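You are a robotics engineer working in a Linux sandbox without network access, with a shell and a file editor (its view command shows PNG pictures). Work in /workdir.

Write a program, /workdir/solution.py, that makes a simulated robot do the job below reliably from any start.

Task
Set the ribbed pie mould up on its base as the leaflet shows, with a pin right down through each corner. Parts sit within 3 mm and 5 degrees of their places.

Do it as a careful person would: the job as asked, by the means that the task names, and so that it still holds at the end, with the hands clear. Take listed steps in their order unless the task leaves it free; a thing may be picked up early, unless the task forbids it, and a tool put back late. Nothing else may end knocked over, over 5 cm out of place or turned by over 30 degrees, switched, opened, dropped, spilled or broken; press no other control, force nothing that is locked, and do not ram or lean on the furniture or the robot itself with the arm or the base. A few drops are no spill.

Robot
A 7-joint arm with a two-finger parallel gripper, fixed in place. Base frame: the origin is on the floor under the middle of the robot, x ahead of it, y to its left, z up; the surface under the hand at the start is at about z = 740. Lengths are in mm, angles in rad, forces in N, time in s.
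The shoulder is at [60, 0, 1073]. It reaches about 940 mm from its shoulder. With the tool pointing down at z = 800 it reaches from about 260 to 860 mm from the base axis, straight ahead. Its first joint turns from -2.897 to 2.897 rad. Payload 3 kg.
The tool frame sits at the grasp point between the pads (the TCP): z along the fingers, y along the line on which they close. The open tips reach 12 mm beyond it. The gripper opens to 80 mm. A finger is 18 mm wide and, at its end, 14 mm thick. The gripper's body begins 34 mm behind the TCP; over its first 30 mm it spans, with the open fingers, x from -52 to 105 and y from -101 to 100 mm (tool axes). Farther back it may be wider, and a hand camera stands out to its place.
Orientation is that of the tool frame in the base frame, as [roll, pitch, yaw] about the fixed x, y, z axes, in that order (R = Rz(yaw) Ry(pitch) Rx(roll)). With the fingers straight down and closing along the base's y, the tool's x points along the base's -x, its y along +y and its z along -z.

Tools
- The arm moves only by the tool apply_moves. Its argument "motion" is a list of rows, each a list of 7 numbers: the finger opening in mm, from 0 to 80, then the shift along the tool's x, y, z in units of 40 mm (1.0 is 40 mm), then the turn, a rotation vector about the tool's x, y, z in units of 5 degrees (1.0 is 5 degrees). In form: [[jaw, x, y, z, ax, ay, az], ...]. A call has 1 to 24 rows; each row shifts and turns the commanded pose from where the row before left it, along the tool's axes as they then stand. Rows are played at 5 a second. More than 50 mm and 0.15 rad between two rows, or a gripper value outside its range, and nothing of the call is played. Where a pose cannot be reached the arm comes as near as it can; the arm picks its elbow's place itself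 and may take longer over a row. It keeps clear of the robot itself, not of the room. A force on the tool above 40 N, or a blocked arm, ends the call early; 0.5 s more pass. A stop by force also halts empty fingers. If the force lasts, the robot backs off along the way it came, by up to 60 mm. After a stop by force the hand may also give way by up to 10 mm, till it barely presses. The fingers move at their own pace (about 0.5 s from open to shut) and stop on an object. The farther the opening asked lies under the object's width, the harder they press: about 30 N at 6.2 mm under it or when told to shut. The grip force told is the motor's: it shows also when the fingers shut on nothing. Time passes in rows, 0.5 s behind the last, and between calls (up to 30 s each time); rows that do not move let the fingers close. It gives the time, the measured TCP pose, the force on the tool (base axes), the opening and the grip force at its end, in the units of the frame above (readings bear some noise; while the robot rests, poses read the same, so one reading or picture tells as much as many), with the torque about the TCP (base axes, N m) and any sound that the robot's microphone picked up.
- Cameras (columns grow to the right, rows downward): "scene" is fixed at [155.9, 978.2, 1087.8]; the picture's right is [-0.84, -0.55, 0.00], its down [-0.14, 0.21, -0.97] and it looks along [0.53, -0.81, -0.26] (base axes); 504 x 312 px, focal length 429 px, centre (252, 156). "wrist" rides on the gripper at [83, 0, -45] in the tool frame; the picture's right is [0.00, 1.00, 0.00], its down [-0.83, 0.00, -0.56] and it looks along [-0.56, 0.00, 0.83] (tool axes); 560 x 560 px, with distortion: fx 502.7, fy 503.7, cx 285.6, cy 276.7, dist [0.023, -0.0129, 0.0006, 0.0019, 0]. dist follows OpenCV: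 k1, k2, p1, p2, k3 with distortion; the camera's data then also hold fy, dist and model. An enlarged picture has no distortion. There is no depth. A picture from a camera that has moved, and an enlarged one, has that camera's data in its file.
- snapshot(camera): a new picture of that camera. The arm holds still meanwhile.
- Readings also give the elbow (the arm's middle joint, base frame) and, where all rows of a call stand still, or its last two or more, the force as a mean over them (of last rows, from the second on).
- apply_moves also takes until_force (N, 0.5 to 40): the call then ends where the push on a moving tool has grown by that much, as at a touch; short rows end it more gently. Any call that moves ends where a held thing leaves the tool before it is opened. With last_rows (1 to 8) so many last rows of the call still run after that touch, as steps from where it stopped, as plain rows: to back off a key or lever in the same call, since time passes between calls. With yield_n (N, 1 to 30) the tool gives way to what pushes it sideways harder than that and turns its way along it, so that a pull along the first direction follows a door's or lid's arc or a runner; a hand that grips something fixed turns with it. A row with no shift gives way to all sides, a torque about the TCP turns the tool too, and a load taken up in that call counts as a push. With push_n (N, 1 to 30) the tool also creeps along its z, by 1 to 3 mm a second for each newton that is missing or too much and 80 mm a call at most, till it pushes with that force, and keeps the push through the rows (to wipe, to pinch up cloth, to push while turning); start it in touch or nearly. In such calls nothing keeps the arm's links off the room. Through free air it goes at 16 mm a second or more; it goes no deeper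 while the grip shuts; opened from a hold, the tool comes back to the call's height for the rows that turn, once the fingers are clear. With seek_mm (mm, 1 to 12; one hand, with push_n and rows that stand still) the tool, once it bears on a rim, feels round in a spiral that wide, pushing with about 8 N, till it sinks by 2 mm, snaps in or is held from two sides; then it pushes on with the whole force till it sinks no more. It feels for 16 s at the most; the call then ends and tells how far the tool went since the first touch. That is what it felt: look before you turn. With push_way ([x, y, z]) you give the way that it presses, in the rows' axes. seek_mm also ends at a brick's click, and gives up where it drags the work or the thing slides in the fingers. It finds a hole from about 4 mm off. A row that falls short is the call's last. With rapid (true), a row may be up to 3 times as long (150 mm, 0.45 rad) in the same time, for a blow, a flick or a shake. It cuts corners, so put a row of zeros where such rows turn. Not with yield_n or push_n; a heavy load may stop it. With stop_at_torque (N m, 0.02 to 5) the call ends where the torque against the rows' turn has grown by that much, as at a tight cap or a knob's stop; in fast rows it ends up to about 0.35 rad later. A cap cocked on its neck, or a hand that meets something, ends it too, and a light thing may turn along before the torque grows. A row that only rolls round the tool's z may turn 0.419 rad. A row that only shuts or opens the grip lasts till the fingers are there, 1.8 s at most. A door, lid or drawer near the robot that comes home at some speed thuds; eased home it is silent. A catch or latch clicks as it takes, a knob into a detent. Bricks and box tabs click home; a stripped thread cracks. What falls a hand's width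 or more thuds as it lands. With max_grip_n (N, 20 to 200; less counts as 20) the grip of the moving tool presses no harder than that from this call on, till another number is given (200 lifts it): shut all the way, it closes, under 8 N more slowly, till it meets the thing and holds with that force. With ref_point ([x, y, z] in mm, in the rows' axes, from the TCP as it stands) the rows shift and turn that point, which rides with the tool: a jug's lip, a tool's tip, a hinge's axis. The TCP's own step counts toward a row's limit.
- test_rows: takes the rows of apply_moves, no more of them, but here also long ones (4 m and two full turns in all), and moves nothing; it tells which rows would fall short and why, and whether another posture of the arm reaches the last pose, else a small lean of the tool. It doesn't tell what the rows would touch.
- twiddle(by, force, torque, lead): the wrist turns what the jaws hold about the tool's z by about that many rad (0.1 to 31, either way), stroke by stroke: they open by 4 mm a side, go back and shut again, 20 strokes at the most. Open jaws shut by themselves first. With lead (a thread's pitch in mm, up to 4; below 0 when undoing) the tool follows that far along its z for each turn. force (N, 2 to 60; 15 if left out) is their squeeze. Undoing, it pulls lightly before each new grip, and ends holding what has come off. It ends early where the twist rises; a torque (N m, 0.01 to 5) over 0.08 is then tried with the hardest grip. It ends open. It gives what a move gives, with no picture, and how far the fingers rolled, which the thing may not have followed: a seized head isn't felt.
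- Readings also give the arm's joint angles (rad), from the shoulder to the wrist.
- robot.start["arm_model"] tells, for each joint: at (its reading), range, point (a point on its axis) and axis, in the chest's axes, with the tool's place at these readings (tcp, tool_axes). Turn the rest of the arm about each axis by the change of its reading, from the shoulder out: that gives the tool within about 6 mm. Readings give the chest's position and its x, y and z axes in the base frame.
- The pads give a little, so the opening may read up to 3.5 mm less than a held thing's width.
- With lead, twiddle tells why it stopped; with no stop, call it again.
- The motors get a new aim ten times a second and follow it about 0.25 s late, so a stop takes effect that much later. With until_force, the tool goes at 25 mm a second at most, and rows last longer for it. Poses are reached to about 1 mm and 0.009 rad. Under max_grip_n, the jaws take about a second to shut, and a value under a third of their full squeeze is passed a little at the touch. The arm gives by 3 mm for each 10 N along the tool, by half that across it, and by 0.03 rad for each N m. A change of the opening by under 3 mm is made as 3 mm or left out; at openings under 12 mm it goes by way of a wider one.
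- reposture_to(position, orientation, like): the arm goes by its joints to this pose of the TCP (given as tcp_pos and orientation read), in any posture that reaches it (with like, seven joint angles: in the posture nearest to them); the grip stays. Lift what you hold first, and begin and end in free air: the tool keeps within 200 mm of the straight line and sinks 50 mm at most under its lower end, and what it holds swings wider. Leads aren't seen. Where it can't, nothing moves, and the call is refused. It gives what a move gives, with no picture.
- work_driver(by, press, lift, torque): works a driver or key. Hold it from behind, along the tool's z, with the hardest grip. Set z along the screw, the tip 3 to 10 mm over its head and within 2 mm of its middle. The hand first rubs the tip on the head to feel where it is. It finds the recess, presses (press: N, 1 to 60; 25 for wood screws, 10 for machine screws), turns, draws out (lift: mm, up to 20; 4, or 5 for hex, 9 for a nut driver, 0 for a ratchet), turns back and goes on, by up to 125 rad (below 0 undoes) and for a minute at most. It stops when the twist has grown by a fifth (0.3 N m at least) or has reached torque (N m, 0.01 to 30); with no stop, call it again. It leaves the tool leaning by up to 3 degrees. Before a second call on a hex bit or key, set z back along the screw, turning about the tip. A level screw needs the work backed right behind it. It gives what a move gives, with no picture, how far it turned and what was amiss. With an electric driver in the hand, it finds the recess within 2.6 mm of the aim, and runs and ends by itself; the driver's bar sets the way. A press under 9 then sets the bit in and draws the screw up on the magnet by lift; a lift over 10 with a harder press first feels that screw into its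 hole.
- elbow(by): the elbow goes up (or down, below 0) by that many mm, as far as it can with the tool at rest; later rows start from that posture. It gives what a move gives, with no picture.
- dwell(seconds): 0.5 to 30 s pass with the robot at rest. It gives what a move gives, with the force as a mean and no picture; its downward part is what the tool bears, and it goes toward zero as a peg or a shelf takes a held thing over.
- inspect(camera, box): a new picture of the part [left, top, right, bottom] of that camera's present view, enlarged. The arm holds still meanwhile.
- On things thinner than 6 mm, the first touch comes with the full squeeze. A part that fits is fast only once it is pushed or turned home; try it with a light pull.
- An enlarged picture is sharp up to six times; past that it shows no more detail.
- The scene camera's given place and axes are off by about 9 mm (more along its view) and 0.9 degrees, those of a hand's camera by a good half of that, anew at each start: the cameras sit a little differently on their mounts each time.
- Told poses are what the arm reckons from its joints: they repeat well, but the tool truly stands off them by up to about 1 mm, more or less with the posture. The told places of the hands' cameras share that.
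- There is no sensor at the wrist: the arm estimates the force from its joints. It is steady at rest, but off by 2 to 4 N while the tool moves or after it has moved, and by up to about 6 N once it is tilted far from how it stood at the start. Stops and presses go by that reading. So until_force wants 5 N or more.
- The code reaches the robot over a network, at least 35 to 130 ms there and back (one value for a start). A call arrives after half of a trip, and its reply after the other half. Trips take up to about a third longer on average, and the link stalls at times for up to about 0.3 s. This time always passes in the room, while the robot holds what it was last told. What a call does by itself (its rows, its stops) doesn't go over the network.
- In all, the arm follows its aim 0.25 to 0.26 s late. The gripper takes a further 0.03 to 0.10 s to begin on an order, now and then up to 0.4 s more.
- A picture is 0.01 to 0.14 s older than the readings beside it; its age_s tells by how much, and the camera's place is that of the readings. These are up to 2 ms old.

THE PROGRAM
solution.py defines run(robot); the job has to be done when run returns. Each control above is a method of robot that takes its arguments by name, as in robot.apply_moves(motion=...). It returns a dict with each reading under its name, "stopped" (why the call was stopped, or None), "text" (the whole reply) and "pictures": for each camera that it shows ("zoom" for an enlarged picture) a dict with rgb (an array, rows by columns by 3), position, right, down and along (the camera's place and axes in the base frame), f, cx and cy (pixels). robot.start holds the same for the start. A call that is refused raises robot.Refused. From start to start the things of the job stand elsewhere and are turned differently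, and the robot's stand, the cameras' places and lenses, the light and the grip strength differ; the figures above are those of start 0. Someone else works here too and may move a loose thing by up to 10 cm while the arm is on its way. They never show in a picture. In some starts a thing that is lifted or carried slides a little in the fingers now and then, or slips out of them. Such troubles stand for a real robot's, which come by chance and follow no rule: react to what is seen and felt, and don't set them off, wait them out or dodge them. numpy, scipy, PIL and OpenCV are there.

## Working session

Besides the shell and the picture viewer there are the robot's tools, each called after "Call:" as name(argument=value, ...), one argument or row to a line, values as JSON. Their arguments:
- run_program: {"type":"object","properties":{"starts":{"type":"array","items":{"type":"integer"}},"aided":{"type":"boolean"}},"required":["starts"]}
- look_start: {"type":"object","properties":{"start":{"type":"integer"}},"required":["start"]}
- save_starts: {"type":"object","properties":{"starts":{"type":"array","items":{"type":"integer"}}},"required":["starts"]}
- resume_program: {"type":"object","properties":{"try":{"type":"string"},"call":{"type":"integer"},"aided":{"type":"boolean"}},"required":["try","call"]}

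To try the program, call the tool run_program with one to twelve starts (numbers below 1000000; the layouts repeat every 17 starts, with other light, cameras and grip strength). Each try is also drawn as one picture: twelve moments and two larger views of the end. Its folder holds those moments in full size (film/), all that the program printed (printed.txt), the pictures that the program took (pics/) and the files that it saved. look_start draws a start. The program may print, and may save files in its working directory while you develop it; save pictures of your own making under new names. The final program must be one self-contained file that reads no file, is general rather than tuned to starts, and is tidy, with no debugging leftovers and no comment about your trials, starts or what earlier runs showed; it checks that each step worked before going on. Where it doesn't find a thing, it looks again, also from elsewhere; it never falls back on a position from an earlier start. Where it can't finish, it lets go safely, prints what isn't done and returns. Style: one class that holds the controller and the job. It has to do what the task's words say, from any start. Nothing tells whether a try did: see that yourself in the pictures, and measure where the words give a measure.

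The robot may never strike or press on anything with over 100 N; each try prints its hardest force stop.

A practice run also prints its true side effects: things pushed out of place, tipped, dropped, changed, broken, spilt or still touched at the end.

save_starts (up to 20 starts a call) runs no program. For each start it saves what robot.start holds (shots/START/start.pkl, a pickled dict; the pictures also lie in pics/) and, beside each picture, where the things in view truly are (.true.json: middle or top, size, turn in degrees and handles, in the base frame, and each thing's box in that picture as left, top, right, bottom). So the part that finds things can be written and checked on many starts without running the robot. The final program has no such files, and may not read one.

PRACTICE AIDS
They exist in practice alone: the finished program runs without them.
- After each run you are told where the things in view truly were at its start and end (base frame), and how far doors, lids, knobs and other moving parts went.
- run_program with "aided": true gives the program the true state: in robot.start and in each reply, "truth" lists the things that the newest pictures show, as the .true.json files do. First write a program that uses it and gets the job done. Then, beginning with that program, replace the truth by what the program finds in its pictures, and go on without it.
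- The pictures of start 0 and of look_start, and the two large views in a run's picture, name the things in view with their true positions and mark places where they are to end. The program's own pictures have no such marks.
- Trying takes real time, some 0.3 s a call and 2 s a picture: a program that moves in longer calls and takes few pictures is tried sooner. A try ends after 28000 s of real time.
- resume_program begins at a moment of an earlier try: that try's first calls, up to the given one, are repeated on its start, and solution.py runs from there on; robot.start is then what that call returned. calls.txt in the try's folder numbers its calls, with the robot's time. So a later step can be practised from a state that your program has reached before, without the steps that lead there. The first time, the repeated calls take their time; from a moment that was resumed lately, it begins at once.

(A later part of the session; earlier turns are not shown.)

```bash
cd /workdir; cat dev/p1_geom.py dev/p2_fit.py
```

```text
"""Sets the ribbed pie mould up on its base: two ends, two sides, then a pin through each corner.

Everything is measured with the hand camera, by fitting the edges of the known parts to its
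pictures.  Lengths are in mm and angles in rad; a pose is a 4 x 4 matrix in the base frame.
"""
from contextlib import suppress
from itertools import chain, product
from types import SimpleNamespace as Record

import cv2
import numpy as np
from scipy.ndimage import gaussian_filter1d, map_coordinates
from scipy.optimize import least_squares
from scipy.spatial.transform import Rotation

DEG = np.pi / 180
EX, EY, EZ = np.eye(3)
TABLE_Z = 740.0
SHOULDER = np.array([60.0, 0.0, 1073.0])
HAND_BOXES = [((-52, -101, -64), (105, 101, -34)), ((-70, -105, -230), (125, 105, -64))]
HAND_CORNERS = np.array([corner for low, high in HAND_BOXES for corner in product(*zip(low, high))])
FINGER_HALF, FINGER_TIP = 9.25, 12.0

# The base: origin under its middle, x along it.  The walls stand in its groove.
BASE_HALF, BASE_TOP, GROOVE_FLOOR = (114.8, 59.8), 8.0, 3.0
CORNER_X, CORNER_Y = 90.0, 36.0
# A wall: origin under the middle of its foot, x along it, a hinge tube at each end.
TUBE_R, SINK_R, BORE_R, SINK_DEPTH = 6.5, 4.25, 3.0, 1.25
WALL_TOP, BEAD_Z, BEAD_R, FOOT_HALF, FOOT_TOP = 61.8, 59.85, 1.8, 5.85, 1.35
# A pin: origin in the middle of its ring, z up, the ring in the x-z plane.
RING_R, WIRE_R, SHAFT_R, PIN_LENGTH, CONE_LENGTH, TIP_R = 8.8, 2.2, 2.4, 77.0, 5.0, 0.8
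# Gripped across its rim, the ring settles between the jaws askew by this angle.
RING_SKEW = 15 * DEG
# The pin holder: origin under its middle, x along its row of holes.
HOLDER_HALF, HOLDER_TOP, HOLDER_HOLES, RING_Z = (90.0, 25.0), 36.0, (-67.5, -22.5, 22.5, 67.5), 83.0
# The leaflet: origin in the middle of its lower edge, z up the leaning sheet, y toward its back.
SHEET_HALF, SHEET_HEIGHT, SHEET_LEAN = 210.0, 297.0, 26.8 * DEG


def box(half_x, half_y, bottom, top, x=0.0):
    return np.array([x - half_x, -half_y, bottom]), np.array([x + half_x, half_y, top])


def wall_kind(name, rank, span, half, tube, offsets):
    """span is the distance of the tubes from the middle, half that of the plate's ends, tube their heights."""
    boxes = [box(half, BEAD_R, 0, WALL_TOP), box(half, FOOT_HALF, 0, FOOT_TOP)]
    return Record(name=name, rank=rank, span=span, half=half, tube=tube,
                  boxes=boxes + [box(TUBE_R, TUBE_R, *tube, x) for x in (-span, span)],
                  thickness=2 * BEAD_R, offsets=offsets, heights=(50, 56, 62),
                  pitches=(0, 6, 12, 18), rolls=(0, 5, 10, 15, 20, 26),
                  width=WALL_TOP, middle=WALL_TOP / 2, foot=WALL_TOP / 2, rest=6.3)


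# Standing, a part is gripped across its thickness, at one of the offsets and heights, with one of the pitches and
# rolls (degrees).  Lying, it is gripped across its width at the z of its middle, which is then rest above the
# table and foot away from its lower end.
END = wall_kind("end", 0, CORNER_Y, 28.7, (0.0, 29.5), (0, 10, -10))
SIDE = wall_kind("side", 1, CORNER_X, 82.9, (30.6, WALL_TOP), (30, 20, 40, 50))
PIN = Record(name="pin", rank=2, half=0.0,
             boxes=[box(RING_R + WIRE_R, WIRE_R, -11, 11), box(SHAFT_R, SHAFT_R, -PIN_LENGTH, -11)],
             thickness=2 * WIRE_R, offsets=(0, 3, -3), heights=(3,), pitches=(0, 6, 12, 18), rolls=(0, 3, 6),
             width=2 * (RING_R + WIRE_R), middle=0.0, foot=PIN_LENGTH, rest=WIRE_R)
BASE = Record(name="base", boxes=[box(*BASE_HALF, 0, GROOVE_FLOOR)])
HOLDER = Record(name="pin holder", boxes=[box(*HOLDER_HALF, 0, HOLDER_TOP)])
LEAFLET = Record(name="leaflet", boxes=[box(SHEET_HALF, 1, 0, SHEET_HEIGHT)])


# ---------------------------------------------------------------- poses

def pose(position=(0, 0, 0), turn=(0, 0, 0)):
    """The pose at this position, turned by this rotation vector."""
    T = np.eye(4)
    T[:3, :3], T[:3, 3] = Rotation.from_rotvec(turn).as_matrix(), position
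    return T


def upright(position, yaw):
    return pose(position, (0, 0, yaw))


def lying(kind, position, yaw):
    """The pose of a part that lies flat with its middle at this position, its foot a right angle left of yaw."""
    return upright(position, yaw) @ pose(turn=(np.pi / 2, 0, 0)) @ pose((0, 0, -kind.middle))


def along_axis(position, axis):
    """The pose at this position with its z along the axis and its x level."""
    return upright(position, np.arctan2(axis[1], axis[0]) + np.pi / 2) @ pose(turn=(np.arccos(axis[2]), 0, 0))


def spun(T, width):
    """A pin's pose in the tool frame, turned about its shaft so that the ring lies between jaws of this width."""
    return T @ upright((0, 0, 0), np.arctan2(T[1, 1], T[1, 0]) - (width < RING_R + WIRE_R) * np.pi / 2)


def beside(T, half, point):
    """How far the point is outside the rectangle with these half sides round T, seen from above."""
    return length(np.maximum(np.abs(apply(inv(T), point)[..., :2]) - half, 0))


def middle_of(part):
    return apply(part.pose, (0, 0, part.kind.middle))


def lies(T):
    return T[2, 2] < 0.7


def inv(T):
    return np.linalg.inv(T)


def apply(T, points):
    return np.asarray(points, float) @ T[:3, :3].T + T[:3, 3]


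def shifted(T, by):
    return pose(by) @ T


def turn_of(T):
    return Rotation.from_matrix(T[:3, :3]).as_rotvec()


def yaw_of(T):
    return np.arctan2(T[1, 0], T[0, 0])


def wrap(angle, period=2 * np.pi):
    return (angle + period / 2) % period - period / 2


def length(v):
    return np.linalg.norm(v, axis=-1)


def unit(v):
    return v / np.maximum(length(v), 1e-9)[..., None]


def both_ways(values):
    return sorted({sign * value for value in values for sign in (1, -1)})


def level(angle):
    """The level unit vector in this direction."""
    return np.array([np.cos(angle), np.sin(angle), 0.0])


def all_round(distance):
    """Level shifts by this distance, in eight directions."""
    return [pose(distance * level(turn * DEG)) for turn in range(0, 360, 45)]


def hand(position, heading, pitch=0.0, roll=0.0):
    """The tool pointing down with its camera facing along heading; pitch turns the view downward."""
    return upright(position, heading) @ pose(turn=(0, np.pi, 0)) @ pose(turn=(roll, 0, 0)) @ pose(turn=(0, pitch, 0))


def lean_and_heading(T):
    """Splits a tool pose into its lean from straight down (a rotation vector) and its heading."""
    axis = np.cross(-EZ, T[:3, 2])
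    lean = unit(axis) * np.arctan2(length(axis), -T[2, 2])
    return lean, wrap(yaw_of(pose(turn=-lean) @ T) + np.pi)


# ---------------------------------------------------------------- camera

def camera_pose(picture):
    """The pose that is told for the camera of a picture."""
    axes = np.column_stack([picture["right"], picture["down"], picture["along"]])
    return pose(picture["position"], Rotation.from_matrix(axes).as_rotvec())


def view_of(picture, mount, camera, **state):
    """A picture with its lens, its pose (the told one, corrected by mount) and the state in which it was taken."""
    told = camera_pose(picture)
    return Record(rgb=np.asarray(picture["rgb"], np.float32), told=told, pose=told @ mount,
                  tool=told @ mount @ inv(camera), **state,
                  f=np.array([picture["f"], picture.get("fy", picture["f"])]),
                  c=np.array([picture["cx"], picture["cy"]]) - 0.5,
                  dist=np.asarray(picture.get("dist", np.zeros(5)), float))


def distort(view, q):
    k1, k2, p1, p2, k3 = view.dist
    x, y = np.moveaxis(np.clip(q, -1.2, 1.2), -1, 0)
    r2 = x * x + y * y
    gain = r2 * (k1 + r2 * (k2 + r2 * k3))
    return q + np.stack([x * gain + 2 * p1 * x * y + p2 * (r2 + 2 * x * x),
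                         y * gain + p1 * (r2 + 2 * y * y) + 2 * p2 * x * y], -1)


def project(view, points):
    q = (points - view.pose[:3, 3]) @ view.pose[:3, :3]
    return distort(view, q[..., :2] / np.maximum(q[..., 2:], 1e-3)) * view.f + view.c


def rays(view, pixels):
    seen = (np.asarray(pixels, float) - view.c) / view.f
    q = seen
    for _ in range(4):
        q = q + seen - distort(view, q)
    return unit(np.concatenate([q, np.ones_like(q[..., :1])], -1) @ view.pose[:3, :3].T)


def on_plane(view, pixels, z):
    """Where the rays of these pixels come down to the height z."""
    d, eye = rays(view, pixels), view.pose[:3, 3]
    return eye + d * ((z - eye[2]) / np.minimum(d[..., 2], -1e-3))[..., None]


def inside(view, pixels, margin=0):
    return np.all((pixels >= margin) & (pixels <= np.array(view.rgb.shape[1::-1]) - 1 - margin), -1)


def sample(image, pixels):
    """The image's channels at these pixels."""
    at = [pixels[..., 1], pixels[..., 0]]
    return np.stack([map_coordinates(image[..., k], at, order=1, mode="nearest") for k in range(image.shape[2])], -1)


def behind_box(eye, points, low, high):
    """Which of the points the box hides from the eye."""
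    d = points - eye
    d = np.where(np.abs(d) < 1e-9, 1e-9, d)
    a, b = (np.asarray(low) - eye) / d, (np.asarray(high) - eye) / d
    enter, leave = np.minimum(a, b).max(-1), np.maximum(a, b).min(-1)
    return (enter < leave) & (enter < 1) & (leave > 0)


def finger_boxes(opening):
    """The fingers as boxes (low corner, high corner) in the tool frame."""
    y = opening / 2
    parts = [((-10, y, -8), (10, y + 15, 12)), ((-12, y, -20), (12, y + 22, -8)), ((-13, y, -40), (13, y + 28, -20))]
    return parts + [((lo[0], -hi[1], lo[2]), (hi[0], -lo[1], hi[2])) for lo, hi in parts]


def behind_fingers(view, points):
    to_tool = inv(view.tool)
    eye, points = apply(to_tool, view.pose[:3, 3]), apply(to_tool, points)
    hidden = np.zeros(points.shape[:-1], bool)
    for low, high in finger_boxes(view.opening):
        hidden |= behind_box(eye, points, np.array(low) - (1.5, 0.3, 1.5), np.array(high) + (1.5, 0.3, 1.5))
    return hidden


def behind_things(things, view, points, margin=0.7):
    """Which of the points these things hide in the view."""
    hidden = np.zeros(points.shape[:-1], bool)
    for thing in things:
        eye, local = apply(inv(thing.pose), view.pose[:3, 3]), apply(inv(thing.pose), points)
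        for low, high in thing.kind.boxes:
            hidden |= behind_box(eye, local, low - margin, high + margin)
    return hidden


# ---------------------------------------------------------------- outlines of the parts
# An outline is a function of the eye's place in the part's frame.  It gives the edges seen from there
# as rows of [point, tangent, way toward the brighter side (zero where that is not known)].

def line(a, b, count, brighter=(0, 0, 0)):
    a, b = np.asarray(a, float), np.asarray(b, float)
    points = a + np.linspace(0, 1, count)[:, None] * (b - a)
    return np.stack(np.broadcast_arrays(points, unit(b - a), np.asarray(brighter, float)), 1)


def circle(centre, radius, count, brighter_outside=0):
    angle = np.arange(count) * 2 * np.pi / count
    out = np.stack([np.cos(angle), np.sin(angle), 0 * angle], 1)
    return np.stack([centre + radius * out, np.cross(EZ, out), brighter_outside * out], 1)


def rod(eye, a, b, radius, count, brighter_outside=0, end_radius=None):
    """The two flanks of a round rod from a to b."""
    a, b = np.asarray(a, float), np.asarray(b, float)
    axis = unit(b - a)
    toward = eye - a - axis * ((eye - a) @ axis)
    sine = min(radius / length(toward), 0.9)
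    flanks = [sine * unit(toward) + s * np.sqrt(1 - sine ** 2) * np.cross(axis, unit(toward)) for s in (-1, 1)]
    end_radius = radius if end_radius is None else end_radius
    return np.concatenate([line(a + radius * n, b + end_radius * n, count, brighter_outside * n) for n in flanks])


def behind_tube(eye, points, x, heights):
    """Which of the points the upright tube at (x, 0) hides from the eye."""
    d, start = eye - points, points[:, :2] - (x, 0)
    a, b = (d[:, :2] ** 2).sum(1) + 1e-9, (start * d[:, :2]).sum(1)
    root = b * b - a * ((start ** 2).sum(1) - (TUBE_R - 0.2) ** 2)
    enter, leave = [(-b + s * np.sqrt(np.maximum(root, 0))) / a for s in (-1, 1)]
    levels = (np.array(heights)[:, None] - points[:, 2]) / (d[:, 2] + 1e-9)
    return (root > 0) & (np.maximum(np.maximum(enter, levels.min(0)), 1e-3) < np.minimum(leave, levels.max(0)))


def behind_plate(kind, eye, points):
    """Which of a wall's own points its plate, bead and foot hide from the eye."""
    cores = (0.7, 0, BEAD_Z), (BEAD_R - 0.6, BEAD_Z - 1.2, BEAD_Z + 1.2), (FOOT_HALF - 0.3, 0, 0.8)
    return np.any([behind_box(eye, points, *box(kind.half - 0.3, *core)) for core in cores], 0)


def box_outline(half, top, brighter_outside):
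    def outline(eye):
        edges = []
        for across, along, reach, run in ((EX, EY, half[0], half[1] - 3), (EY, EX, half[1], half[0] - 3)):
            for out in (across, -across):
                middle = out * reach + EZ * (0 if eye @ out > reach else top)
                edges.append(line(middle - along * run, middle + along * run, int(run / 2), brighter_outside * out))
        return np.concatenate(edges)
    return outline


base_outline = box_outline(BASE_HALF, BASE_TOP, 1)


def mouth_outline(eye, centre=(0, 0, 0), count=32):
    """The top of a tube: its rim, its countersink and its dark bore."""
    centre = np.asarray(centre, float)
    bore = circle(centre - SINK_DEPTH * EZ, BORE_R, count, 1)
    sight = eye - bore[:, 0]
    through = bore[:, 0] + sight * SINK_DEPTH / sight[:, 2:] - centre
    return np.concatenate([circle(centre, TUBE_R, count), circle(centre, SINK_R, count),
                           bore[length(through) < SINK_R - 0.3]])


def wall_outline(kind, sunk=0.0):
    """A wall's edges, without those in its lowest sunk mm."""
    def outline(eye):
        count, run = int(kind.half / 1.5), kind.half - 1
        edges = np.concatenate(
            [rod(eye, (-run, 0, BEAD_Z), (run, 0, BEAD_Z), BEAD_R, count)]
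            + [line((-run, y, FOOT_TOP), (run, y, FOOT_TOP), count) for y in (-FOOT_HALF, FOOT_HALF)]
            + [line((x, -5, FOOT_TOP), (x, 5, FOOT_TOP), 6) for x in (-kind.half, kind.half)])
        low, high = kind.tube
        tubes = []
        for x in (-kind.span, kind.span):
            edges = edges[~behind_tube(eye, edges[:, 0], x, kind.tube)]
            hem = circle(np.array([x, 0, low]), TUBE_R, 32)
            hem = hem[(unit(eye - hem[:, 0]) * (hem[:, 0] - (x, 0, low))).sum(1) > 0.3]
            tubes += [mouth_outline(eye, (x, 0, high)), hem, rod(eye, (x, 0, low + 1), (x, 0, high - 1), TUBE_R, 12)]
        edges = np.concatenate([edges] + tubes)
        return edges[~behind_plate(kind, eye, edges[:, 0]) & (edges[:, 0, 2] >= sunk)]
    return outline


def flat_outline(kind):
    """The edges of a wall that lies with its y up."""
    def outline(eye):
        count, run, (low, high) = int(kind.half / 2.5), kind.half - 1, kind.tube
        free = (high + 2, BEAD_Z - 2) if low == 0 else (2, low - 2)
        edges = [rod(eye, (-run, 0, BEAD_Z), (run, 0, BEAD_Z), BEAD_R, count),
                 line((-run, FOOT_HALF, FOOT_TOP / 2), (run, FOOT_HALF, FOOT_TOP / 2), 2 * count)]
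        for s in (-1, 1):
            edges += [line((s * kind.half, 0, free[0]), (s * kind.half, 0, free[1]), 12),
                      rod(eye, (s * kind.span, 0, low + 1), (s * kind.span, 0, high - 1), TUBE_R, 12)]
            edges += [circle(np.array([s * kind.span, 0, z]), TUBE_R, 16)[1:8] for z in kind.tube]
        return np.concatenate(edges)
    return outline


def mould_outline(parts):
    """The base with the walls among these parts, whose poses are given in its frame."""
    def outline(eye):
        view = Record(pose=pose(eye))
        edges = base_outline(eye)
        pieces = [edges[~behind_things(parts, view, edges[:, 0])]]
        for part in parts:
            if part.kind is not PIN:
                edges = wall_outline(part.kind, BASE_TOP)(apply(inv(part.pose), eye)) @ part.pose[:3, :3].T
                edges[:, 0] += part.pose[:3, 3]
                pieces.append(edges[~behind_things([p for p in parts if p is not part], view, edges[:, 0])])
        return np.concatenate(pieces)
    return outline


def finger_outline(opening):
    """The edges of the fingertips and of the seams behind the pads, in the tool frame."""
    y = opening / 2
    edges = np.concatenate([edge for s in (-1, 1) for edge in (
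        line((8.6, s * (y + 9.43), -5), (8.6, s * (y + 9.43), 5), 10, s * EY),
        line((6.85, s * (y + 1.5), 11.47), (6.85, s * (y + 8.5), 11.47), 8, EZ))])
    return lambda eye: edges


def ring_outline(eye):
    """A pin's ring, seen more or less from its face."""
    angle = np.linspace(-60, 240, 31) * DEG
    out = np.stack([np.cos(angle), 0 * angle, np.sin(angle)], 1)
    tangent = np.cross(EY, out)
    flank = unit(np.cross(tangent, RING_R * out - eye))
    return np.concatenate([np.stack([RING_R * out + WIRE_R * n, tangent, -n], 1) for n in (flank, -flank)])


def point_outline(eye):
    """The lower half of a pin's shaft, and its point."""
    neck, tip = (CONE_LENGTH - PIN_LENGTH) * EZ, (TIP_R - PIN_LENGTH) * EZ
    across = unit(np.cross(EZ, eye - tip))
    out = unit(np.cross(across, eye - tip))
    return np.concatenate([rod(eye, -44 * EZ, neck + 2 * EZ, SHAFT_R, 9, -1), rod(eye, neck, tip, SHAFT_R, 8, -1, TIP_R),
                           line(tip + TIP_R * out - 0.2 * across, tip + TIP_R * out + 0.2 * across, 5, -out)])


def pin_outline(eye):
    return np.concatenate([ring_outline(eye), rod(eye, -14 * EZ, -42 * EZ, SHAFT_R, 15, -1), point_outline(eye)])


# ---------------------------------------------------------------- fitting outlines to pictures

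def tone(view):
    """The picture, smoothed, on a scale where equal steps mean about equal contrast."""
    if not hasattr(view, "tone"):
        view.tone = cv2.GaussianBlur(view.rgb, (0, 0), 0.6) / np.median(view.rgb.mean(2).clip(90, None))
    return view.tone


def find_edges(view, outline, T, reach, paint=tone, others=()):
    """Seeks each edge of the outline in the picture, up to reach mm to either side of where T puts it."""
    eye = view.pose[:3, 3]
    edges = outline(apply(inv(T), eye))
    points = apply(T, edges[:, 0])
    pixels = project(view, points)
    seen = inside(view, pixels, 3)
    if others is not None:
        seen &= ~behind_fingers(view, points) & ~behind_things(others, view, points)
    edges, points, pixels = edges[seen], points[seen], pixels[seen]
    if not len(points):
        return None
    normal = unit(project(view, points + 0.05 * edges[:, 1] @ T[:3, :3].T) - pixels) @ [[0, 1], [-1, 0]]
    polarity = np.sign(((project(view, points + 0.05 * edges[:, 2] @ T[:3, :3].T) - pixels) * normal).sum(1))
    scale = view.f[0] / ((points - eye) @ view.pose[:3, 2])
    width = np.maximum(reach * scale, 1.5)
    step = max(0.33, width.max() / 40)
    offsets = np.arange(-np.ceil(width.max() / step) - 6, np.ceil(width.max() / step) + 7) * step
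    profile = sample(paint(view), pixels[:, None] + normal[:, None] * offsets[:, None])
    slope = gaussian_filter1d(profile, 1.5, axis=1, order=1) / step
    strength = np.where(polarity[:, None] == 0, np.sqrt((slope ** 2).mean(2)), slope.mean(2) * polarity[:, None])
    before, here, after = strength[:, :-2], strength[:, 1:-1], strength[:, 2:]
    away = np.abs(offsets[1:-1]) / width[:, None]
    merit = np.where((here >= before) & (here > after) & (away <= 1), here * (1 - 0.6 * away ** 2), 0)
    at = np.arange(len(points)), merit.argmax(1)
    offset = offsets[1:-1][at[1]] + step * (before[at] - after[at]) / np.minimum(
        2 * (before[at] - 2 * here[at] + after[at]), -1e-9)
    weight = np.where(merit[at] > 0, np.clip((here[at] - 0.012) / 0.04, 0, 1), 0)
    pixels = pixels + normal * np.where(weight > 0, offset, 0)[:, None]
    tangent = normal @ [[0, 1], [-1, 0]]
    lengthwise = np.sqrt(((sample(paint(view), pixels + tangent) - sample(paint(view), pixels - tangent)) ** 2).mean(1))
    weight *= np.clip(2 - 2.5 * lengthwise / np.maximum(here[at], 1e-6) / 2, 0, 1)
    return Record(view=view, points=edges[:, 0], pixels=pixels, normal=normal, weight=weight, scale=scale, width=width)


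def misfit(found, T):
    return ((project(found.view, apply(T, found.points)) - found.pixels) * found.normal).sum(1)


def fit(views, outline, guess, spread, reaches, paint=tone, others=(), play=0.04):
    """Moves the outline from guess onto the edges in the pictures.

    spread tells how far it may be from guess, along and about its own axes; reaches gives the width
    of the search in each round; others are the things that may hide it besides the fingers (None:
    not even those); play is how many mm plain edges may stray.  The result holds the pose, the
    square of its distance from guess in spreads (effort), the outline's points that are in view,
    how well each was found there (hits) and the mean of that (support).
    """
    spread = np.asarray(spread, float)
    free = np.flatnonzero(spread)
    change = np.zeros(6)

    def posed(x):
        return guess @ pose(x[:3], x[3:])

    for reach in reaches:
        found = [f for f in (find_edges(v, outline, posed(change), reach, paint, others) for v in views) if f]
        if not found:
            return Record(pose=guess, points=np.zeros((0, 3)), hits=np.zeros(0), support=0.0, effort=0.0)
        weight, scale, width = (np.concatenate([getattr(f, k) for f in found]) for k in ("weight", "scale", "width"))
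        noise = np.hypot(0.3, play * scale) if paint is tone else np.hypot(0.6, 0.25 * scale)

        def residual(x):
            return np.concatenate([misfit(f, posed(x)) for f in found])

        error = residual(change)
        slopes = np.stack([(residual(change + 1e-4 * np.eye(6)[k]) - error) / 1e-4 for k in free], 1)
        step = np.zeros(len(free))
        for tolerance in (1.0, 0.6, 0.35, 0.25, 0.25):
            miss = (error + slopes @ step) / np.maximum(tolerance * width, noise)
            trust = weight / (1 + miss ** 2) ** 2 / (3 * noise) ** 2
            certainty = slopes.T @ (slopes * trust[:, None]) + np.diag(spread[free] ** -2)
            step = -np.linalg.solve(certainty, slopes.T @ (trust * error) + change[free] / spread[free] ** 2)
        change[free] += step
    hits = weight * (np.abs(residual(change)) < 2 * noise)
    return Record(pose=posed(change), points=np.concatenate([f.points for f in found]), hits=hits,
                  support=hits.mean(), effort=((change[free] / spread[free]) ** 2).sum())


def best_fit(views, outline, guess, changes, *settings, enough=1.0, **options):
    """Fits from guess and, unless that finds enough support, from these changes of it, which must do clearly better."""
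    fits = [fit(views, outline, guess, *settings, **options)]
    if fits[0].support < enough:
        fits += [fit(views, outline, guess @ change, *settings, **options) for change in changes]
    return max(fits, key=lambda found: found.support - 0.03 * min(found.effort, 4) + 0.06 * (found is fits[0]))


def fit_mount(views, base):
    """Finds how the camera sits on the hand from views of the base and the fingers: (mount, base), or None."""
    def unpack(x):
        return pose(x[:3], x[3:6]), shifted(base, x[6:9]) @ upright((0, 0, 0), x[9])

    def residual(x):
        mount, T = unpack(x)
        for view in views:
            view.pose = view.told @ mount
        prior = np.r_[x[:3] / 20, x[3:6] / (2 * DEG), (T[2, 3] - TABLE_Z) / 1.5]
        return np.concatenate([misfit(f, T) * f.weight * 0.5 for f in on_base]
                              + [misfit(f, f.view.tool) * f.weight for f in on_fingers] + [prior])

    def edges(view, outline, guess, spread, reaches, others):
        own = fit([view], outline, guess, spread, reaches, others=others)
        return [find_edges(view, outline, own.pose, reaches[-1], others=others)] if own.support > 0.5 else []

    x, on_fingers = np.zeros(10), []
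    for doubt in (25, 8, 4):
        on_base = [f for view in views for f in edges(
            view, base_outline, unpack(x)[1], (doubt, doubt, 3, 0, 0, 0.02), (doubt, doubt / 2, doubt / 4, 1.5, 1.5), ())]
        if len(on_base) < 4:
            return None
        x = least_squares(residual, x, loss="soft_l1", f_scale=0.4, x_scale="jac").x
        residual(x)
        on_fingers = [f for view in views for f in edges(
            view, finger_outline(view.opening), view.tool, (4, 4, 4, 0.01, 0, 0.01), (4, 2.5, 1.2, 1), None)]
    return unpack(x) if len(on_fingers) > 2 and np.percentile(np.abs(residual(x)), 75) < 0.6 else None
```

```bash
cd /workdir; cat dev/p3_find.py dev/p4_plan.py
```

```text
# ---------------------------------------------------------------- finding things

def hue(view):
    """How warm each pixel's colour is: the log of red over blue."""
    smooth = cv2.GaussianBlur(view.rgb, (0, 0), 1.0)
    return np.log((smooth[..., 0] + 8) / (smooth[..., 2] + 8))


def clear_of_fingers(view):
    """The mask of the pixels that the fingers don't cover."""
    mask = np.ones(view.rgb.shape[:2], np.uint8)
    for low, high in finger_boxes(view.opening):
        corners = np.array(np.meshgrid(*zip(low, high))).reshape(3, -1).T
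        hull = cv2.convexHull(project(view, apply(view.tool, corners)).clip(-5000, 5000).astype(np.int32))
        cv2.fillConvexPoly(mask, hull, 0)
    return mask > 0


def patches(view, mask, z, least, grain=5):
    """The mask's patches of at least so many mm2 and grain px across, each as the smallest rectangle round it at height z."""
    mask = cv2.morphologyEx((mask & clear_of_fingers(view)).astype(np.uint8), cv2.MORPH_OPEN, np.ones((grain, grain)))
    found = []
    for contour in cv2.findContours(mask, cv2.RETR_EXTERNAL, cv2.CHAIN_APPROX_NONE)[0]:
        rim = on_plane(view, contour[:, 0], z)[:, :2].astype(np.float32)
        area = cv2.contourArea(rim)
        if area >= least:
            middle, (a, b), angle = cv2.minAreaRect(rim)
            found.append(Record(pose=upright((*middle, TABLE_Z), angle * DEG + (a < b) * np.pi / 2),
                                size=np.array([max(a, b), min(a, b)]), area=area))
    return sorted(found, key=lambda patch: -patch.area)


def base_patches(view):
    """Dark blue patches that may be the base or a part of it."""
    light, warmth = view.rgb.mean(2), hue(view)
    bright = light > np.percentile(light, 70)
    mask = (light < 0.62 * np.median(light[bright])) & (warmth < np.median(warmth[bright]) - 0.4)
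    return [p for p in patches(view, mask, TABLE_Z + BASE_TOP, 2500) if p.size[0] < 290 and p.size[1] < 175]


def whole_base(view, z):
    """The base, where the picture shows all of it, else None."""
    for patch in base_patches(view):
        if np.all(np.abs(patch.size / BASE_HALF / 2 - 1) < 0.18):
            patch.pose[2, 3] = z
            found = fit([view], base_outline, patch.pose, (20, 20, 20, 0, 0, 0.2), (12, 6, 3, 1.5))
            if found.support > 0.55:
                return found.pose
    return None


def plan_view(view, image, z, step):
    """The image as from straight above, on a grid at height z: (its points, the values, which are in view)."""
    corners = on_plane(view, list(product((0, image.shape[1]), (0, image.shape[0]))), z)
    eye = view.pose[:3, 3]
    low, high = [np.clip(f(corners[:, :2], 0), eye[:2] - 520, eye[:2] + 520) for f in (np.min, np.max)]
    grid = np.stack(np.meshgrid(np.arange(low[0], high[0], step), np.arange(low[1], high[1], step), [z]), -1)[:, :, 0]
    pixels = project(view, grid).astype(np.float32)
    valid = inside(view, pixels, 6) & (cv2.remap(clear_of_fingers(view).astype(np.uint8), pixels, None, 0) > 0)
    return grid, cv2.remap(image.astype(np.float32), pixels, None, cv2.INTER_LINEAR), valid


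def bores(view, z):
    """Places at height z where the picture shows a dark spot of a bore's size, the clearest first."""
    grid, plan, valid = plan_view(view, np.log(view.rgb.mean(2) + 15), z, 0.8)
    plan = cv2.GaussianBlur(plan, (0, 0), 1.1)
    ring = np.stack([np.roll(plan, (round(6 * np.sin(a)), round(6 * np.cos(a))), (0, 1))
                     for a in np.arange(10) * np.pi / 5])
    depth = cv2.GaussianBlur(np.partition(ring, 1, axis=0)[1] - plan, (0, 0), 0.8)
    peaks = (depth == cv2.dilate(depth, np.ones((9, 9)))) & (depth > 0.2) & valid
    return grid[peaks][np.argsort(-depth[peaks])][:60]


def glint(view, T, kind):
    """For points along a wall's bead: whether they are in view, and how surely a bright line runs there."""
    points = apply(T, line((2 - kind.half, 0, BEAD_Z + 1), (kind.half - 2, 0, BEAD_Z + 1), 24)[:, 0])
    across = unit(np.cross(T[:3, 0], points - view.pose[:3, 3]))
    pixels = project(view, points[:, None] + across[:, None] * np.arange(-5, 5.1, 0.5)[:, None])
    profile = sample(tone(view), pixels)[..., 2]
    height = profile[:, 6:15].max(1) - np.maximum(profile[:, :8].min(1), profile[:, 13:].min(1))
    seen = inside(view, pixels[:, 10], 3) & ~behind_fingers(view, points)
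    return seen, seen * np.clip((height - 0.05) / 0.12, 0, 1)


def wall_likeness(kind, views, fits):
    """From 0 to 1, how well the pictures show both mouths of a wall and both halves of its bead."""
    x, z = np.concatenate([f.points for f in fits]).T[::2]
    hits = np.concatenate([f.hits for f in fits])
    mouth = (np.abs(x) > kind.half + 0.1) & (z > kind.tube[1] - SINK_DEPTH - 0.1)
    seen, bright = np.sum([glint(view, f.pose, kind) for view, f in zip(views, fits)], 0).reshape(2, 2, -1).sum(2)
    parts = [hits[piece].sum() / (piece.sum() + 4) for piece in (mouth & (x < 0), mouth & (x > 0))]
    return np.prod(np.r_[parts, bright / (seen + 1)] + 0.02) ** 0.25


def walls_in(views, kind, z, others):
    """The walls of this kind that stand at height z in these pictures, the likeliest first."""
    spots = [(spot, view) for view in views for spot in bores(view, z + kind.tube[1] - SINK_DEPTH)
             if not behind_things(others, view, spot)]
    places = np.array([spot for spot, _ in spots]).reshape(-1, 3)
    outline, found = wall_outline(kind), []
    apart = np.abs(length(places[:, None] - places) - 2 * kind.span)
    for i, j in zip(*np.nonzero(np.triu(apart < 2 + kind.span / 40))):
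        way = places[j] - places[i]
        guess = upright((*(places[i] + way / 2)[:2], z), np.arctan2(way[1], way[0]))
        pair = [spots[i][1]] if spots[i][1] is spots[j][1] else [spots[i][1], spots[j][1]]
        fits = [fit([view], outline, guess, (1.5, 1.5, 0.5, 0, 0, 0.02), (1.2, 0.7)) for view in pair]
        found.append(Record(kind=kind, pose=guess, likeness=wall_likeness(kind, pair, fits)))
    walls = []
    for wall in sorted(found, key=lambda wall: -wall.likeness):
        if wall.likeness > 0.48 and all(length(wall.pose[:3, 3] - other.pose[:3, 3]) > 18 for other in walls):
            walls.append(wall)
    return walls


def table_warmth(view):
    """The usual warmth in a picture that shows mostly the table."""
    light = view.rgb.mean(2)
    return np.median(hue(view)[light > np.percentile(light, 40)])


def leaflet_in(views):
    """The leaflet, or None: a straight border from table to paper, with print on the paper behind it."""
    best, best_score = None, 0.5
    grid = np.stack(np.meshgrid(np.arange(-210, 211, 6.0), [0], np.arange(20, 130, 6.0)), -1).reshape(-1, 3)
    rim = line((-600, 0, 0), (600, 0, 0), 241)[:, 0]
    maps = []
    for view in views:
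        light, pale = cv2.GaussianBlur(view.rgb.mean(2), (0, 0), 1), hue(view) < view.warmth - 0.13
        top = np.percentile(light, 90)
        maps.append(np.stack([pale & (light > 0.7 * top), ~pale, light < 0.4 * top, clear_of_fingers(view)], -1).astype(np.float32))

    def shares(points):
        """How much of paper, table and print the pictures show at these points."""
        total = np.zeros(points.shape[:-1] + (4,))
        for view, kinds in zip(views, maps):
            pixels = project(view, points)
            seen = sample(kinds, pixels)
            total += seen * (seen[..., 3:] * inside(view, pixels)[..., None])
        return np.moveaxis(total[..., :3] / np.maximum(total[..., 3:], 1), -1, 0)

    for view, kinds in zip(views, maps):
        paper = cv2.morphologyEx((kinds[..., 0] * kinds[..., 3]).astype(np.uint8), cv2.MORPH_OPEN, np.ones((3, 3)))
        lines = cv2.HoughLinesP(cv2.Canny(paper * 255, 50, 100), 1, 0.5 * DEG, 70, minLineLength=130, maxLineGap=12)
        for ends in [] if lines is None else lines.reshape(-1, 2, 2)[:12]:
            a, b = on_plane(view, ends, TABLE_Z)
            if np.cross(b - a, view.pose[:3, 3] - a)[2] > 0:
                a, b = b, a
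            T = upright((a + b) / 2, np.arctan2(*(b - a)[1::-1]))
            sheet = T @ pose(turn=(-SHEET_LEAN, 0, 0))
            border = shares(apply(sheet, rim + 5 * EZ))[0] * shares(apply(T, rim - 8 * EY))[1]
            run = np.convolve(border, np.ones(85), "same")
            middle = rim[np.flatnonzero(run >= run.max() - 0.5)].mean(0)
            paper_share, _, print_share = shares(apply(sheet, grid + middle)).mean(1)
            score = run.max() / 85 * min(paper_share / 0.4, 1) * min(print_share / 0.08, 1)
            if score > best_score:
                best, best_score = Record(kind=LEAFLET, pose=sheet @ pose(middle)), score
    return best


def orange(view):
    """A picture that is bright where the colour is as strong as that of the holder's wood or of brass."""
    if not hasattr(view, "orange"):
        smooth = cv2.GaussianBlur(view.rgb, (0, 0), 0.8)
        view.orange = ((smooth[..., 0] - smooth[..., 2]) / (smooth[..., 0] + smooth[..., 2] + 20))[..., None]
    return view.orange


holder_outline = box_outline(HOLDER_HALF, HOLDER_TOP, -1)


def holder_in(views, z):
    """The pin holder, or None: an orange block of the right size."""
    found = []
    for view in views:
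        red, green = np.moveaxis(cv2.GaussianBlur(view.rgb[..., :2], (0, 0), 1), -1, 0)
        wood = (hue(view) > view.warmth + 0.45) & (green > 0.42 * red)
        for patch in patches(view, wood, z + 0.7 * HOLDER_TOP, 5000, 17):
            if 150 < patch.size[0] < 240 and patch.size[1] < 130:
                patch.pose[2, 3] = z
                found.append(fit([view], holder_outline, patch.pose, (20, 20, 1, 0, 0, 0.2), (25, 15, 8, 3, 1.5), orange))
    found = [f for f in found if f.support > 0.5]
    return Record(kind=HOLDER, pose=max(found, key=lambda f: f.hits.sum()).pose) if found else None


def ring_at(view, guess, spread, others):
    """The fit of the ring of a standing pin, which may be turned any way."""
    turns = [upright((0, 0, 0), turn * DEG) for turn in range(20, 180, 20)]
    return best_fit([view], ring_outline, guess, turns, spread, (4, 2.5, 1.2, 0.6), orange, others, enough=0.5)


def pins_in(view, holder):
    """The pins that stand in the holder, each with its lean along the row of holes and with its turn, if that is large."""
    pins = []
    for x in HOLDER_HOLES:
        ring = ring_at(view, holder.pose @ pose((x, 0, RING_Z)), (3, 2, 0.5, 0, 0, 0.1), ())
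        if ring.support > 0.4:
            on_holder = inv(holder.pose) @ ring.pose
            aside, turn = on_holder[0, 3] - x, wrap(yaw_of(on_holder), np.pi)
            standing = pose((x + aside, 0, RING_Z), (0, aside / (RING_Z - 0.6 * HOLDER_TOP), 0))
            pins.append(Record(kind=PIN, pose=holder.pose @ standing @ upright((0, 0, 0), turn * (abs(turn) > 25 * DEG))))
    return pins


def brass(view):
    """A picture that is bright where the colour is that of brass, which is yellower than the holder's wood."""
    if not hasattr(view, "brass"):
        red, green, blue = np.moveaxis(np.log(cv2.GaussianBlur(view.rgb, (0, 0), 0.9) + 8), -1, 0)
        warm = red - blue - view.warmth
        ruddy = red - green - np.median((red - green)[np.abs(warm) < 0.15])
        view.brass = (np.clip(warm - 0.15, 0, 0.7) * np.clip((warm - 6 * ruddy) / 0.2 + 0.8, 0, 1))[..., None]
    return view.brass


def stray_brass(view, others):
    """The mask of the brass in the picture that is neither a pin among these things nor a drawing on the leaflet."""
    mask = cv2.morphologyEx(np.uint8(brass(view)[..., 0] > 0.36), cv2.MORPH_OPEN, np.ones((3, 3))) & clear_of_fingers(view) > 0
    far = view.pose[:3, 3] + 2000 * rays(view, np.argwhere(mask)[:, ::-1])
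    mask[mask] = ~np.any([behind_things([thing for thing in others + view.load if thing.kind is kind], view, far, margin)
                          for kind, margin in ((PIN, 3), (LEAFLET, 0))], 0)
    return mask


def brass_cloud(views, z, others):
    """Points from the height z up at which two pictures show stray brass and none plainly shows anything else."""
    masks = [stray_brass(view, others) for view in views]
    points = np.concatenate([on_plane(view, 3 * np.argwhere(mask[::3, ::3])[:, None, ::-1], z + np.arange(0, 100, 1.7))
                             for view, mask in zip(views, masks)]).reshape(-1, 3)
    ayes = noes = 0
    for view, mask in zip(views, masks):
        pixels = project(view, points)
        shown = inside(view, pixels) & ~behind_fingers(view, points) & ~behind_things(others + view.load, view, points, 0)
        stray, any_brass = sample(np.dstack([mask, brass(view)]), pixels).T
        ayes, noes = ayes + (shown & (stray > 0.5)), noes + (shown & (any_brass < 0.2))
    return points[(ayes > 1) & (noes == 0)]


def off_wire(T, points):
    """How far the points are from the middle line of the wire of a pin at T."""
    x, y, z = apply(inv(T), points).T
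    return np.minimum(np.hypot(np.hypot(x, z) - RING_R, y),
                      length(np.c_[x, y, z - np.clip(z, 2 - PIN_LENGTH, -RING_R)]))


def fallen_pin(views, z, others):
    """The fit of a pin that lies or leans in any way above the height z, from pictures of it from all round; or None."""
    random = np.random.default_rng(0)
    points = random.permutation(brass_cloud(views, z, others))[:800]
    if len(points) < 30:
        return None
    shaft, most = None, 0
    for a, b in random.choice(points, (400, 2)):
        along = (points - a) @ unit(b - a)
        on_line = (length(points - a - along[:, None] * unit(b - a)) < 3) & (np.abs(along) < PIN_LENGTH)
        if (count := len(set(along[on_line] // 3))) > most:
            shaft, most = points[on_line], count
    middle = shaft.mean(0)
    axis = np.linalg.svd(shaft - middle, full_matrices=False)[2][0]
    fits = []
    for way, spin in product((axis, -axis), (0, 45, 90, 135)):
        foot, head = np.percentile((shaft - middle) @ way, (1, 99))
        guesses = [along_axis(middle + ring * way, way) @ upright((0, 0, 0), spin * DEG)
                   for ring in (head - RING_R - 1, foot + PIN_LENGTH - 1)]
        change = least_squares(lambda x: off_wire(guesses[0] @ pose(x[:3], x[3:]), points), np.zeros(6),
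                               loss="arctan", f_scale=3.5, x_scale=(1, 1, 1, 0.03, 0.03, 0.1), max_nfev=20).x
        fits += [fit(views, pin_outline, T, (2, 2, 3, 0.04, 0.04, 0.3), (4, 2, 1.2, 0.8), brass, others)
                 for T in guesses + [guesses[0] @ pose(change[:3], change[3:])]]
    explained = np.array([(off_wire(found.pose, points) < 3.5).sum() for found in fits])
    sunk = np.array([max(0, z - 2 - found.pose[2, 3] + RING_R * length(found.pose[2, [0, 2]])) for found in fits])
    return fits[np.argmax([found.support for found in fits] + explained / (explained.max() + 1) - sunk / 10)]


def fit_lying(views, kind, guess, reaches, others, changes=()):
    """Measures a part that lies about flat.  One picture can't tell its height and tilt, so these then stay."""
    deep = len(views) > 1
    outline, paint = (pin_outline, brass) if kind is PIN else (flat_outline(kind), tone)
    return best_fit(views, outline, guess, changes, (5, 4 * deep, 5, 0.15 * deep, 0.1, 0.06 * deep), reaches, paint, others,
                    play=0.3, enough=0.65)


def lying_in(view, kind, z, others):
    """Walls of this kind that may lie at about the height z: patches of their colour and shape, the likeliest first."""
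    light, step = view.rgb.mean(2), 1.5
    colour = np.clip((view.warmth - 0.06 - hue(view)) / 0.08, 0, 1) * (light > 0.4 * np.percentile(light, 75))
    grid, plan, valid = plan_view(view, colour, z + kind.rest, step)
    plan *= valid
    plan[plan > 0] *= ~behind_things(others, view, grid[plan > 0])
    ticks = np.arange(-72, 73) * step
    local = apply(inv(lying(kind, (0, 0, 0), 0)), np.stack(np.meshgrid(ticks, ticks, [0]), -1)[:, :, 0])
    shape = np.any([np.all((local >= low) & (local <= high), -1) for low, high in kind.boxes], 0).astype(np.float32)
    band = cv2.dilate(shape, np.ones((13, 13))) - cv2.dilate(shape, np.ones((3, 3)))
    stencil = shape / shape.sum() - band / band.sum()
    found = []
    for degrees in range(0, 360, 4):
        turned = cv2.warpAffine(stencil, cv2.getRotationMatrix2D((72, 72), -degrees, 1), stencil.shape)
        _, likeness, _, (column, row) = cv2.minMaxLoc(cv2.filter2D(plan, -1, turned, borderType=cv2.BORDER_CONSTANT))
        found.append(Record(kind=kind, pose=lying(kind, grid[row, column], degrees * DEG), likeness=likeness, view=view))
    parts = []
    for part in sorted(found, key=lambda part: -part.likeness):
        if part.likeness > 0.35 and all(length(middle_of(part) - middle_of(other)) > 30
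                                        or part.pose[:3, 2] @ other.pose[:3, 2] < 0.8 for other in parts):
            parts.append(part)
    return parts[:4]


def fallen_wall(views, guesses, others):
    """The wall that lies or leans at one of these guesses, from pictures of it from all round; or None."""
    fits = []
    for guess in guesses:
        middle = guess.kind.middle * EZ
        sight = apply(inv(guess.pose), guess.view.pose[:3, 3]) - middle
        changes = [pose(middle + higher * sight / sight[1], tilt * DEG * EX) @ pose(-middle)
                   for higher in (0, 8, 16) for tilt in both_ways((0, 16, 32))]
        fits.append((fit_lying(views, guess.kind, guess.pose, (8, 4, 2, 1, 0.8), others, changes), guess.kind))
    scores = [found.hits.sum() / max(len(found.hits), 1.5 * len(flat_outline(kind)(300 * EY))) for found, kind in fits]
    found, kind = fits[np.argmax(scores)]
    return Record(kind=kind, pose=found.pose) if max(scores) > 0.58 else None


# ---------------------------------------------------------------- reach, room and paths

HALF_TURN = upright((0, 0, 0), np.pi)
FLAT_PITCHES = (0, 15, -15, 28)
# A lying wall is scooped up with one pad, the jaws this far open and the hand leaning back by this angle.
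SCOOP_OPENING, SCOOP_LEAN = 44.0, 10 * DEG
UPPER_ARM, FOREARM, WRIST_OFFSET, FLANGE, LEAST_BEND = 326.6, 392.8, 88.0, 207.0, -17 * DEG


def azimuth(point):
    return np.arctan2(point[1] - SHOULDER[1], point[0] - SHOULDER[0])


def polar(T):
    """A tool pose as [azimuth, radius, height, heading from the azimuth, lean], all seen from the shoulder."""
    lean, heading = lean_and_heading(T)
    around = azimuth(T[:3, 3])
    return np.r_[around, length((T[:3, 3] - SHOULDER)[:2]), T[2, 3], 45 * DEG + wrap(heading - around - 45 * DEG), lean]


def from_polar(q):
    T = pose(turn=q[4:]) @ hand((0, 0, 0), q[0] + q[3])
    T[:3, 3] = SHOULDER[0] + q[1] * np.cos(q[0]), SHOULDER[1] + q[1] * np.sin(q[0]), q[2]
    return T


def spare_reach(T):
    """About how many mm the tool is from the nearest limit of the arm's stretch or of the wrist's bend or roll."""
    way = T[:3, 3] - FLANGE * T[:3, 2] - SHOULDER
    along = way @ T[:3, 2]
    across = length(way - along * T[:3, 2]) - WRIST_OFFSET
    stretch = np.hypot(along, across)
    at_wrist = np.arccos(np.clip((stretch ** 2 + FOREARM ** 2 - UPPER_ARM ** 2) / (2 * stretch * FOREARM), -1, 1))
    bend = np.arctan2(across, along) - at_wrist
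    return min(715 - stretch, stretch - 235, 200 * (bend - LEAST_BEND), 2 * (160 - abs(polar(T)[3] / DEG - 45)))


def cloud(things):
    """Points all over these things."""
    points = [np.zeros((1, 3))]
    for thing in things:
        for low, high in thing.kind.boxes:
            axes = [np.linspace(a, b, 2 + int((b - a) / 10)) for a, b in zip(low, high)]
            points.append(apply(thing.pose, np.stack(np.meshgrid(*axes), -1).reshape(-1, 3)))
    return np.concatenate(points)


def gaps(T, boxes, points):
    """The distances of the points from boxes that are given in the frame T."""
    local = np.ascontiguousarray(apply(inv(T), points).T)
    squares = [sum((axis - axis.clip(a, b)) ** 2 for axis, a, b in zip(local, low, high)) for low, high in boxes]
    return np.sqrt(np.min(squares, 0)).T


def gap(T, boxes, points):
    return gaps(T, boxes, points).min()


def strain(T, opening, points, room=14.0):
    """0 for a pose with reach and room to spare; it grows as they dwindle, to infinity."""
    reach = spare_reach(T)
    possible = reach > 0 and apply(T, HAND_CORNERS)[:, 2].min() > TABLE_Z + BASE_TOP + 2
    free = gap(T, HAND_BOXES + finger_boxes(opening), points) if possible else 0
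    return np.inf if free < 2 else 8 * (max(0, 1 - reach / 20) ** 2 + max(0, 1 - free / room) ** 2)


def easiest(places, held, opening, points):
    """The place that the hand gets to most easily with a part held so: (strain, place)."""
    options = [(place.cost + sum(strain(shifted(place.pose, above * EZ) @ inv(held), opening, points) for above in (0, 80)),
                place) for place in places]
    return min(options, key=lambda option: option[0], default=(np.inf, None))


def straight(start, goal, step):
    """Poses on the straight line from start to goal, at most step mm apart."""
    change = inv(start) @ goal
    count = int(np.ceil(max(length(change[:3, 3]) / step, length(turn_of(change)) / 0.08, 1e-6)))
    return [start @ pose(change[:3, 3] * s, turn_of(change) * s) for s in np.arange(1, count + 1) / count]


def arched(start, goal, rise, pull):
    """Poses from start to goal; the hand crosses over rise mm above the higher one and pull mm nearer to the robot."""
    first, last = polar(start), polar(goal)
    stations = np.array([first, first, last, last])
    stations[1:3, 2] = max(first[2], last[2]) + rise
    farthest = max(max(first[1], last[1]) - pull, 400)
    stations[1:3, 1] = np.minimum(stations[1:3, 1], farthest)
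    poses = []
    for a, b in zip(stations, stations[1:]):
        d = b - a
        way = length(np.array([d[0] * max(a[1], b[1]), d[1], d[2]]))
        count = int(np.ceil(max(way / 42, (abs(d[0] + d[3]) + length(d[4:])) / 0.14)))
        poses += [from_polar(a + d * k / count) for k in range(1, count + 1)]
    return poses or [goal]


def grips(kind):
    """The ways to grip a standing part, the best first: its cost, the hand's pose on it, and its own in the hand."""
    ways = []
    for (i, offset), (j, height), pitch, roll in product(
            enumerate(kind.offsets), enumerate(kind.heights), both_ways(kind.pitches), both_ways(kind.rolls)):
        place = (-offset, 0, height)
        cost = 0.3 * i + 0.8 * j + abs(pitch) / 6 + abs(roll) / kind.rolls[1] * 0.6
        ways += [Record(cost=cost, hand=turn @ hand(place, 0, pitch * DEG, roll * DEG),
                        held=inv(hand(place, 0, pitch * DEG))) for turn in (np.eye(4), HALF_TURN)]
    return sorted(ways, key=lambda way: way.cost)


def on_tips(point, heading, pitch):
    """The tool pose that has the lowest edge of the fingertips at this point."""
    return hand(point, heading, pitch * DEG) @ pose((6 * np.sign(pitch), 0, -FINGER_TIP))


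def flat_grips(kind):
    """The same for a lying part: across a pin's ring, or between the foot and the bead of a wall.

    A pin's pose in the hand leaves its skew out, since it is the hand that has to be square to the base's edge.
    """
    offsets, skews = ((0,), both_ways([RING_SKEW])) if kind is PIN else (both_ways(np.arange(0, kind.half - 15, 10)), (0,))
    ways, depth = [], min(kind.rest - 1, 2.5)
    for offset, skew, heading, pitch in product(offsets, skews, (0, np.pi), FLAT_PITCHES):
        T = inv(lying(kind, (0, 0, 0), 0)) @ on_tips((offset, 0, -depth), heading + (kind is PIN) * np.pi / 2, pitch)
        ways.append(Record(cost=abs(offset) / 25 + abs(pitch) / 8, hand=pose(turn=skew * EY) @ T, held=inv(T)))
    return sorted(ways, key=lambda way: way.cost)


def scoops(kind, edge, out, run, points):
    """Yields the ways to get a pad behind the bead of a wall that lies so far out from this point of the base's edge."""
    leaning = along_axis(edge, np.sin(SCOOP_LEAN) * out + np.cos(SCOOP_LEAN) * EZ)
    grip = hand((-kind.offsets[0], 0, kind.heights[0]), 0)
    for turn in (np.eye(4), HALF_TURN):
        T = leaning @ turn @ grip
        lip = apply(T, (0, np.sign(T[:3, 1] @ out) * SCOOP_OPENING / 2, FINGER_TIP)) - edge
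        poses = [shifted(T, (far - lip @ out) * out + (high - lip[2]) * EZ)
                 for far, high in ((WALL_TOP + run + 8, 3), (WALL_TOP, 3), (50, 40), (33, 37))]
        yield Record(hand=poses[0], held=inv(grip), cost=sum(strain(T, SCOOP_OPENING, points) for T in poses))


def keeps_off(things, points, by, room):
    """Whether the points, shifted along by, keep this room from the things; where they lack it, they have to gain it."""
    path = points + np.linspace(0, 1, 20)[:, None, None] * by
    distances = (gaps(thing.pose, thing.kind.boxes, path) for thing in things)
    return all(np.all(d >= np.minimum(room, d[0]) - 0.5) and np.all(d[-1] >= room) for d in distances)
```

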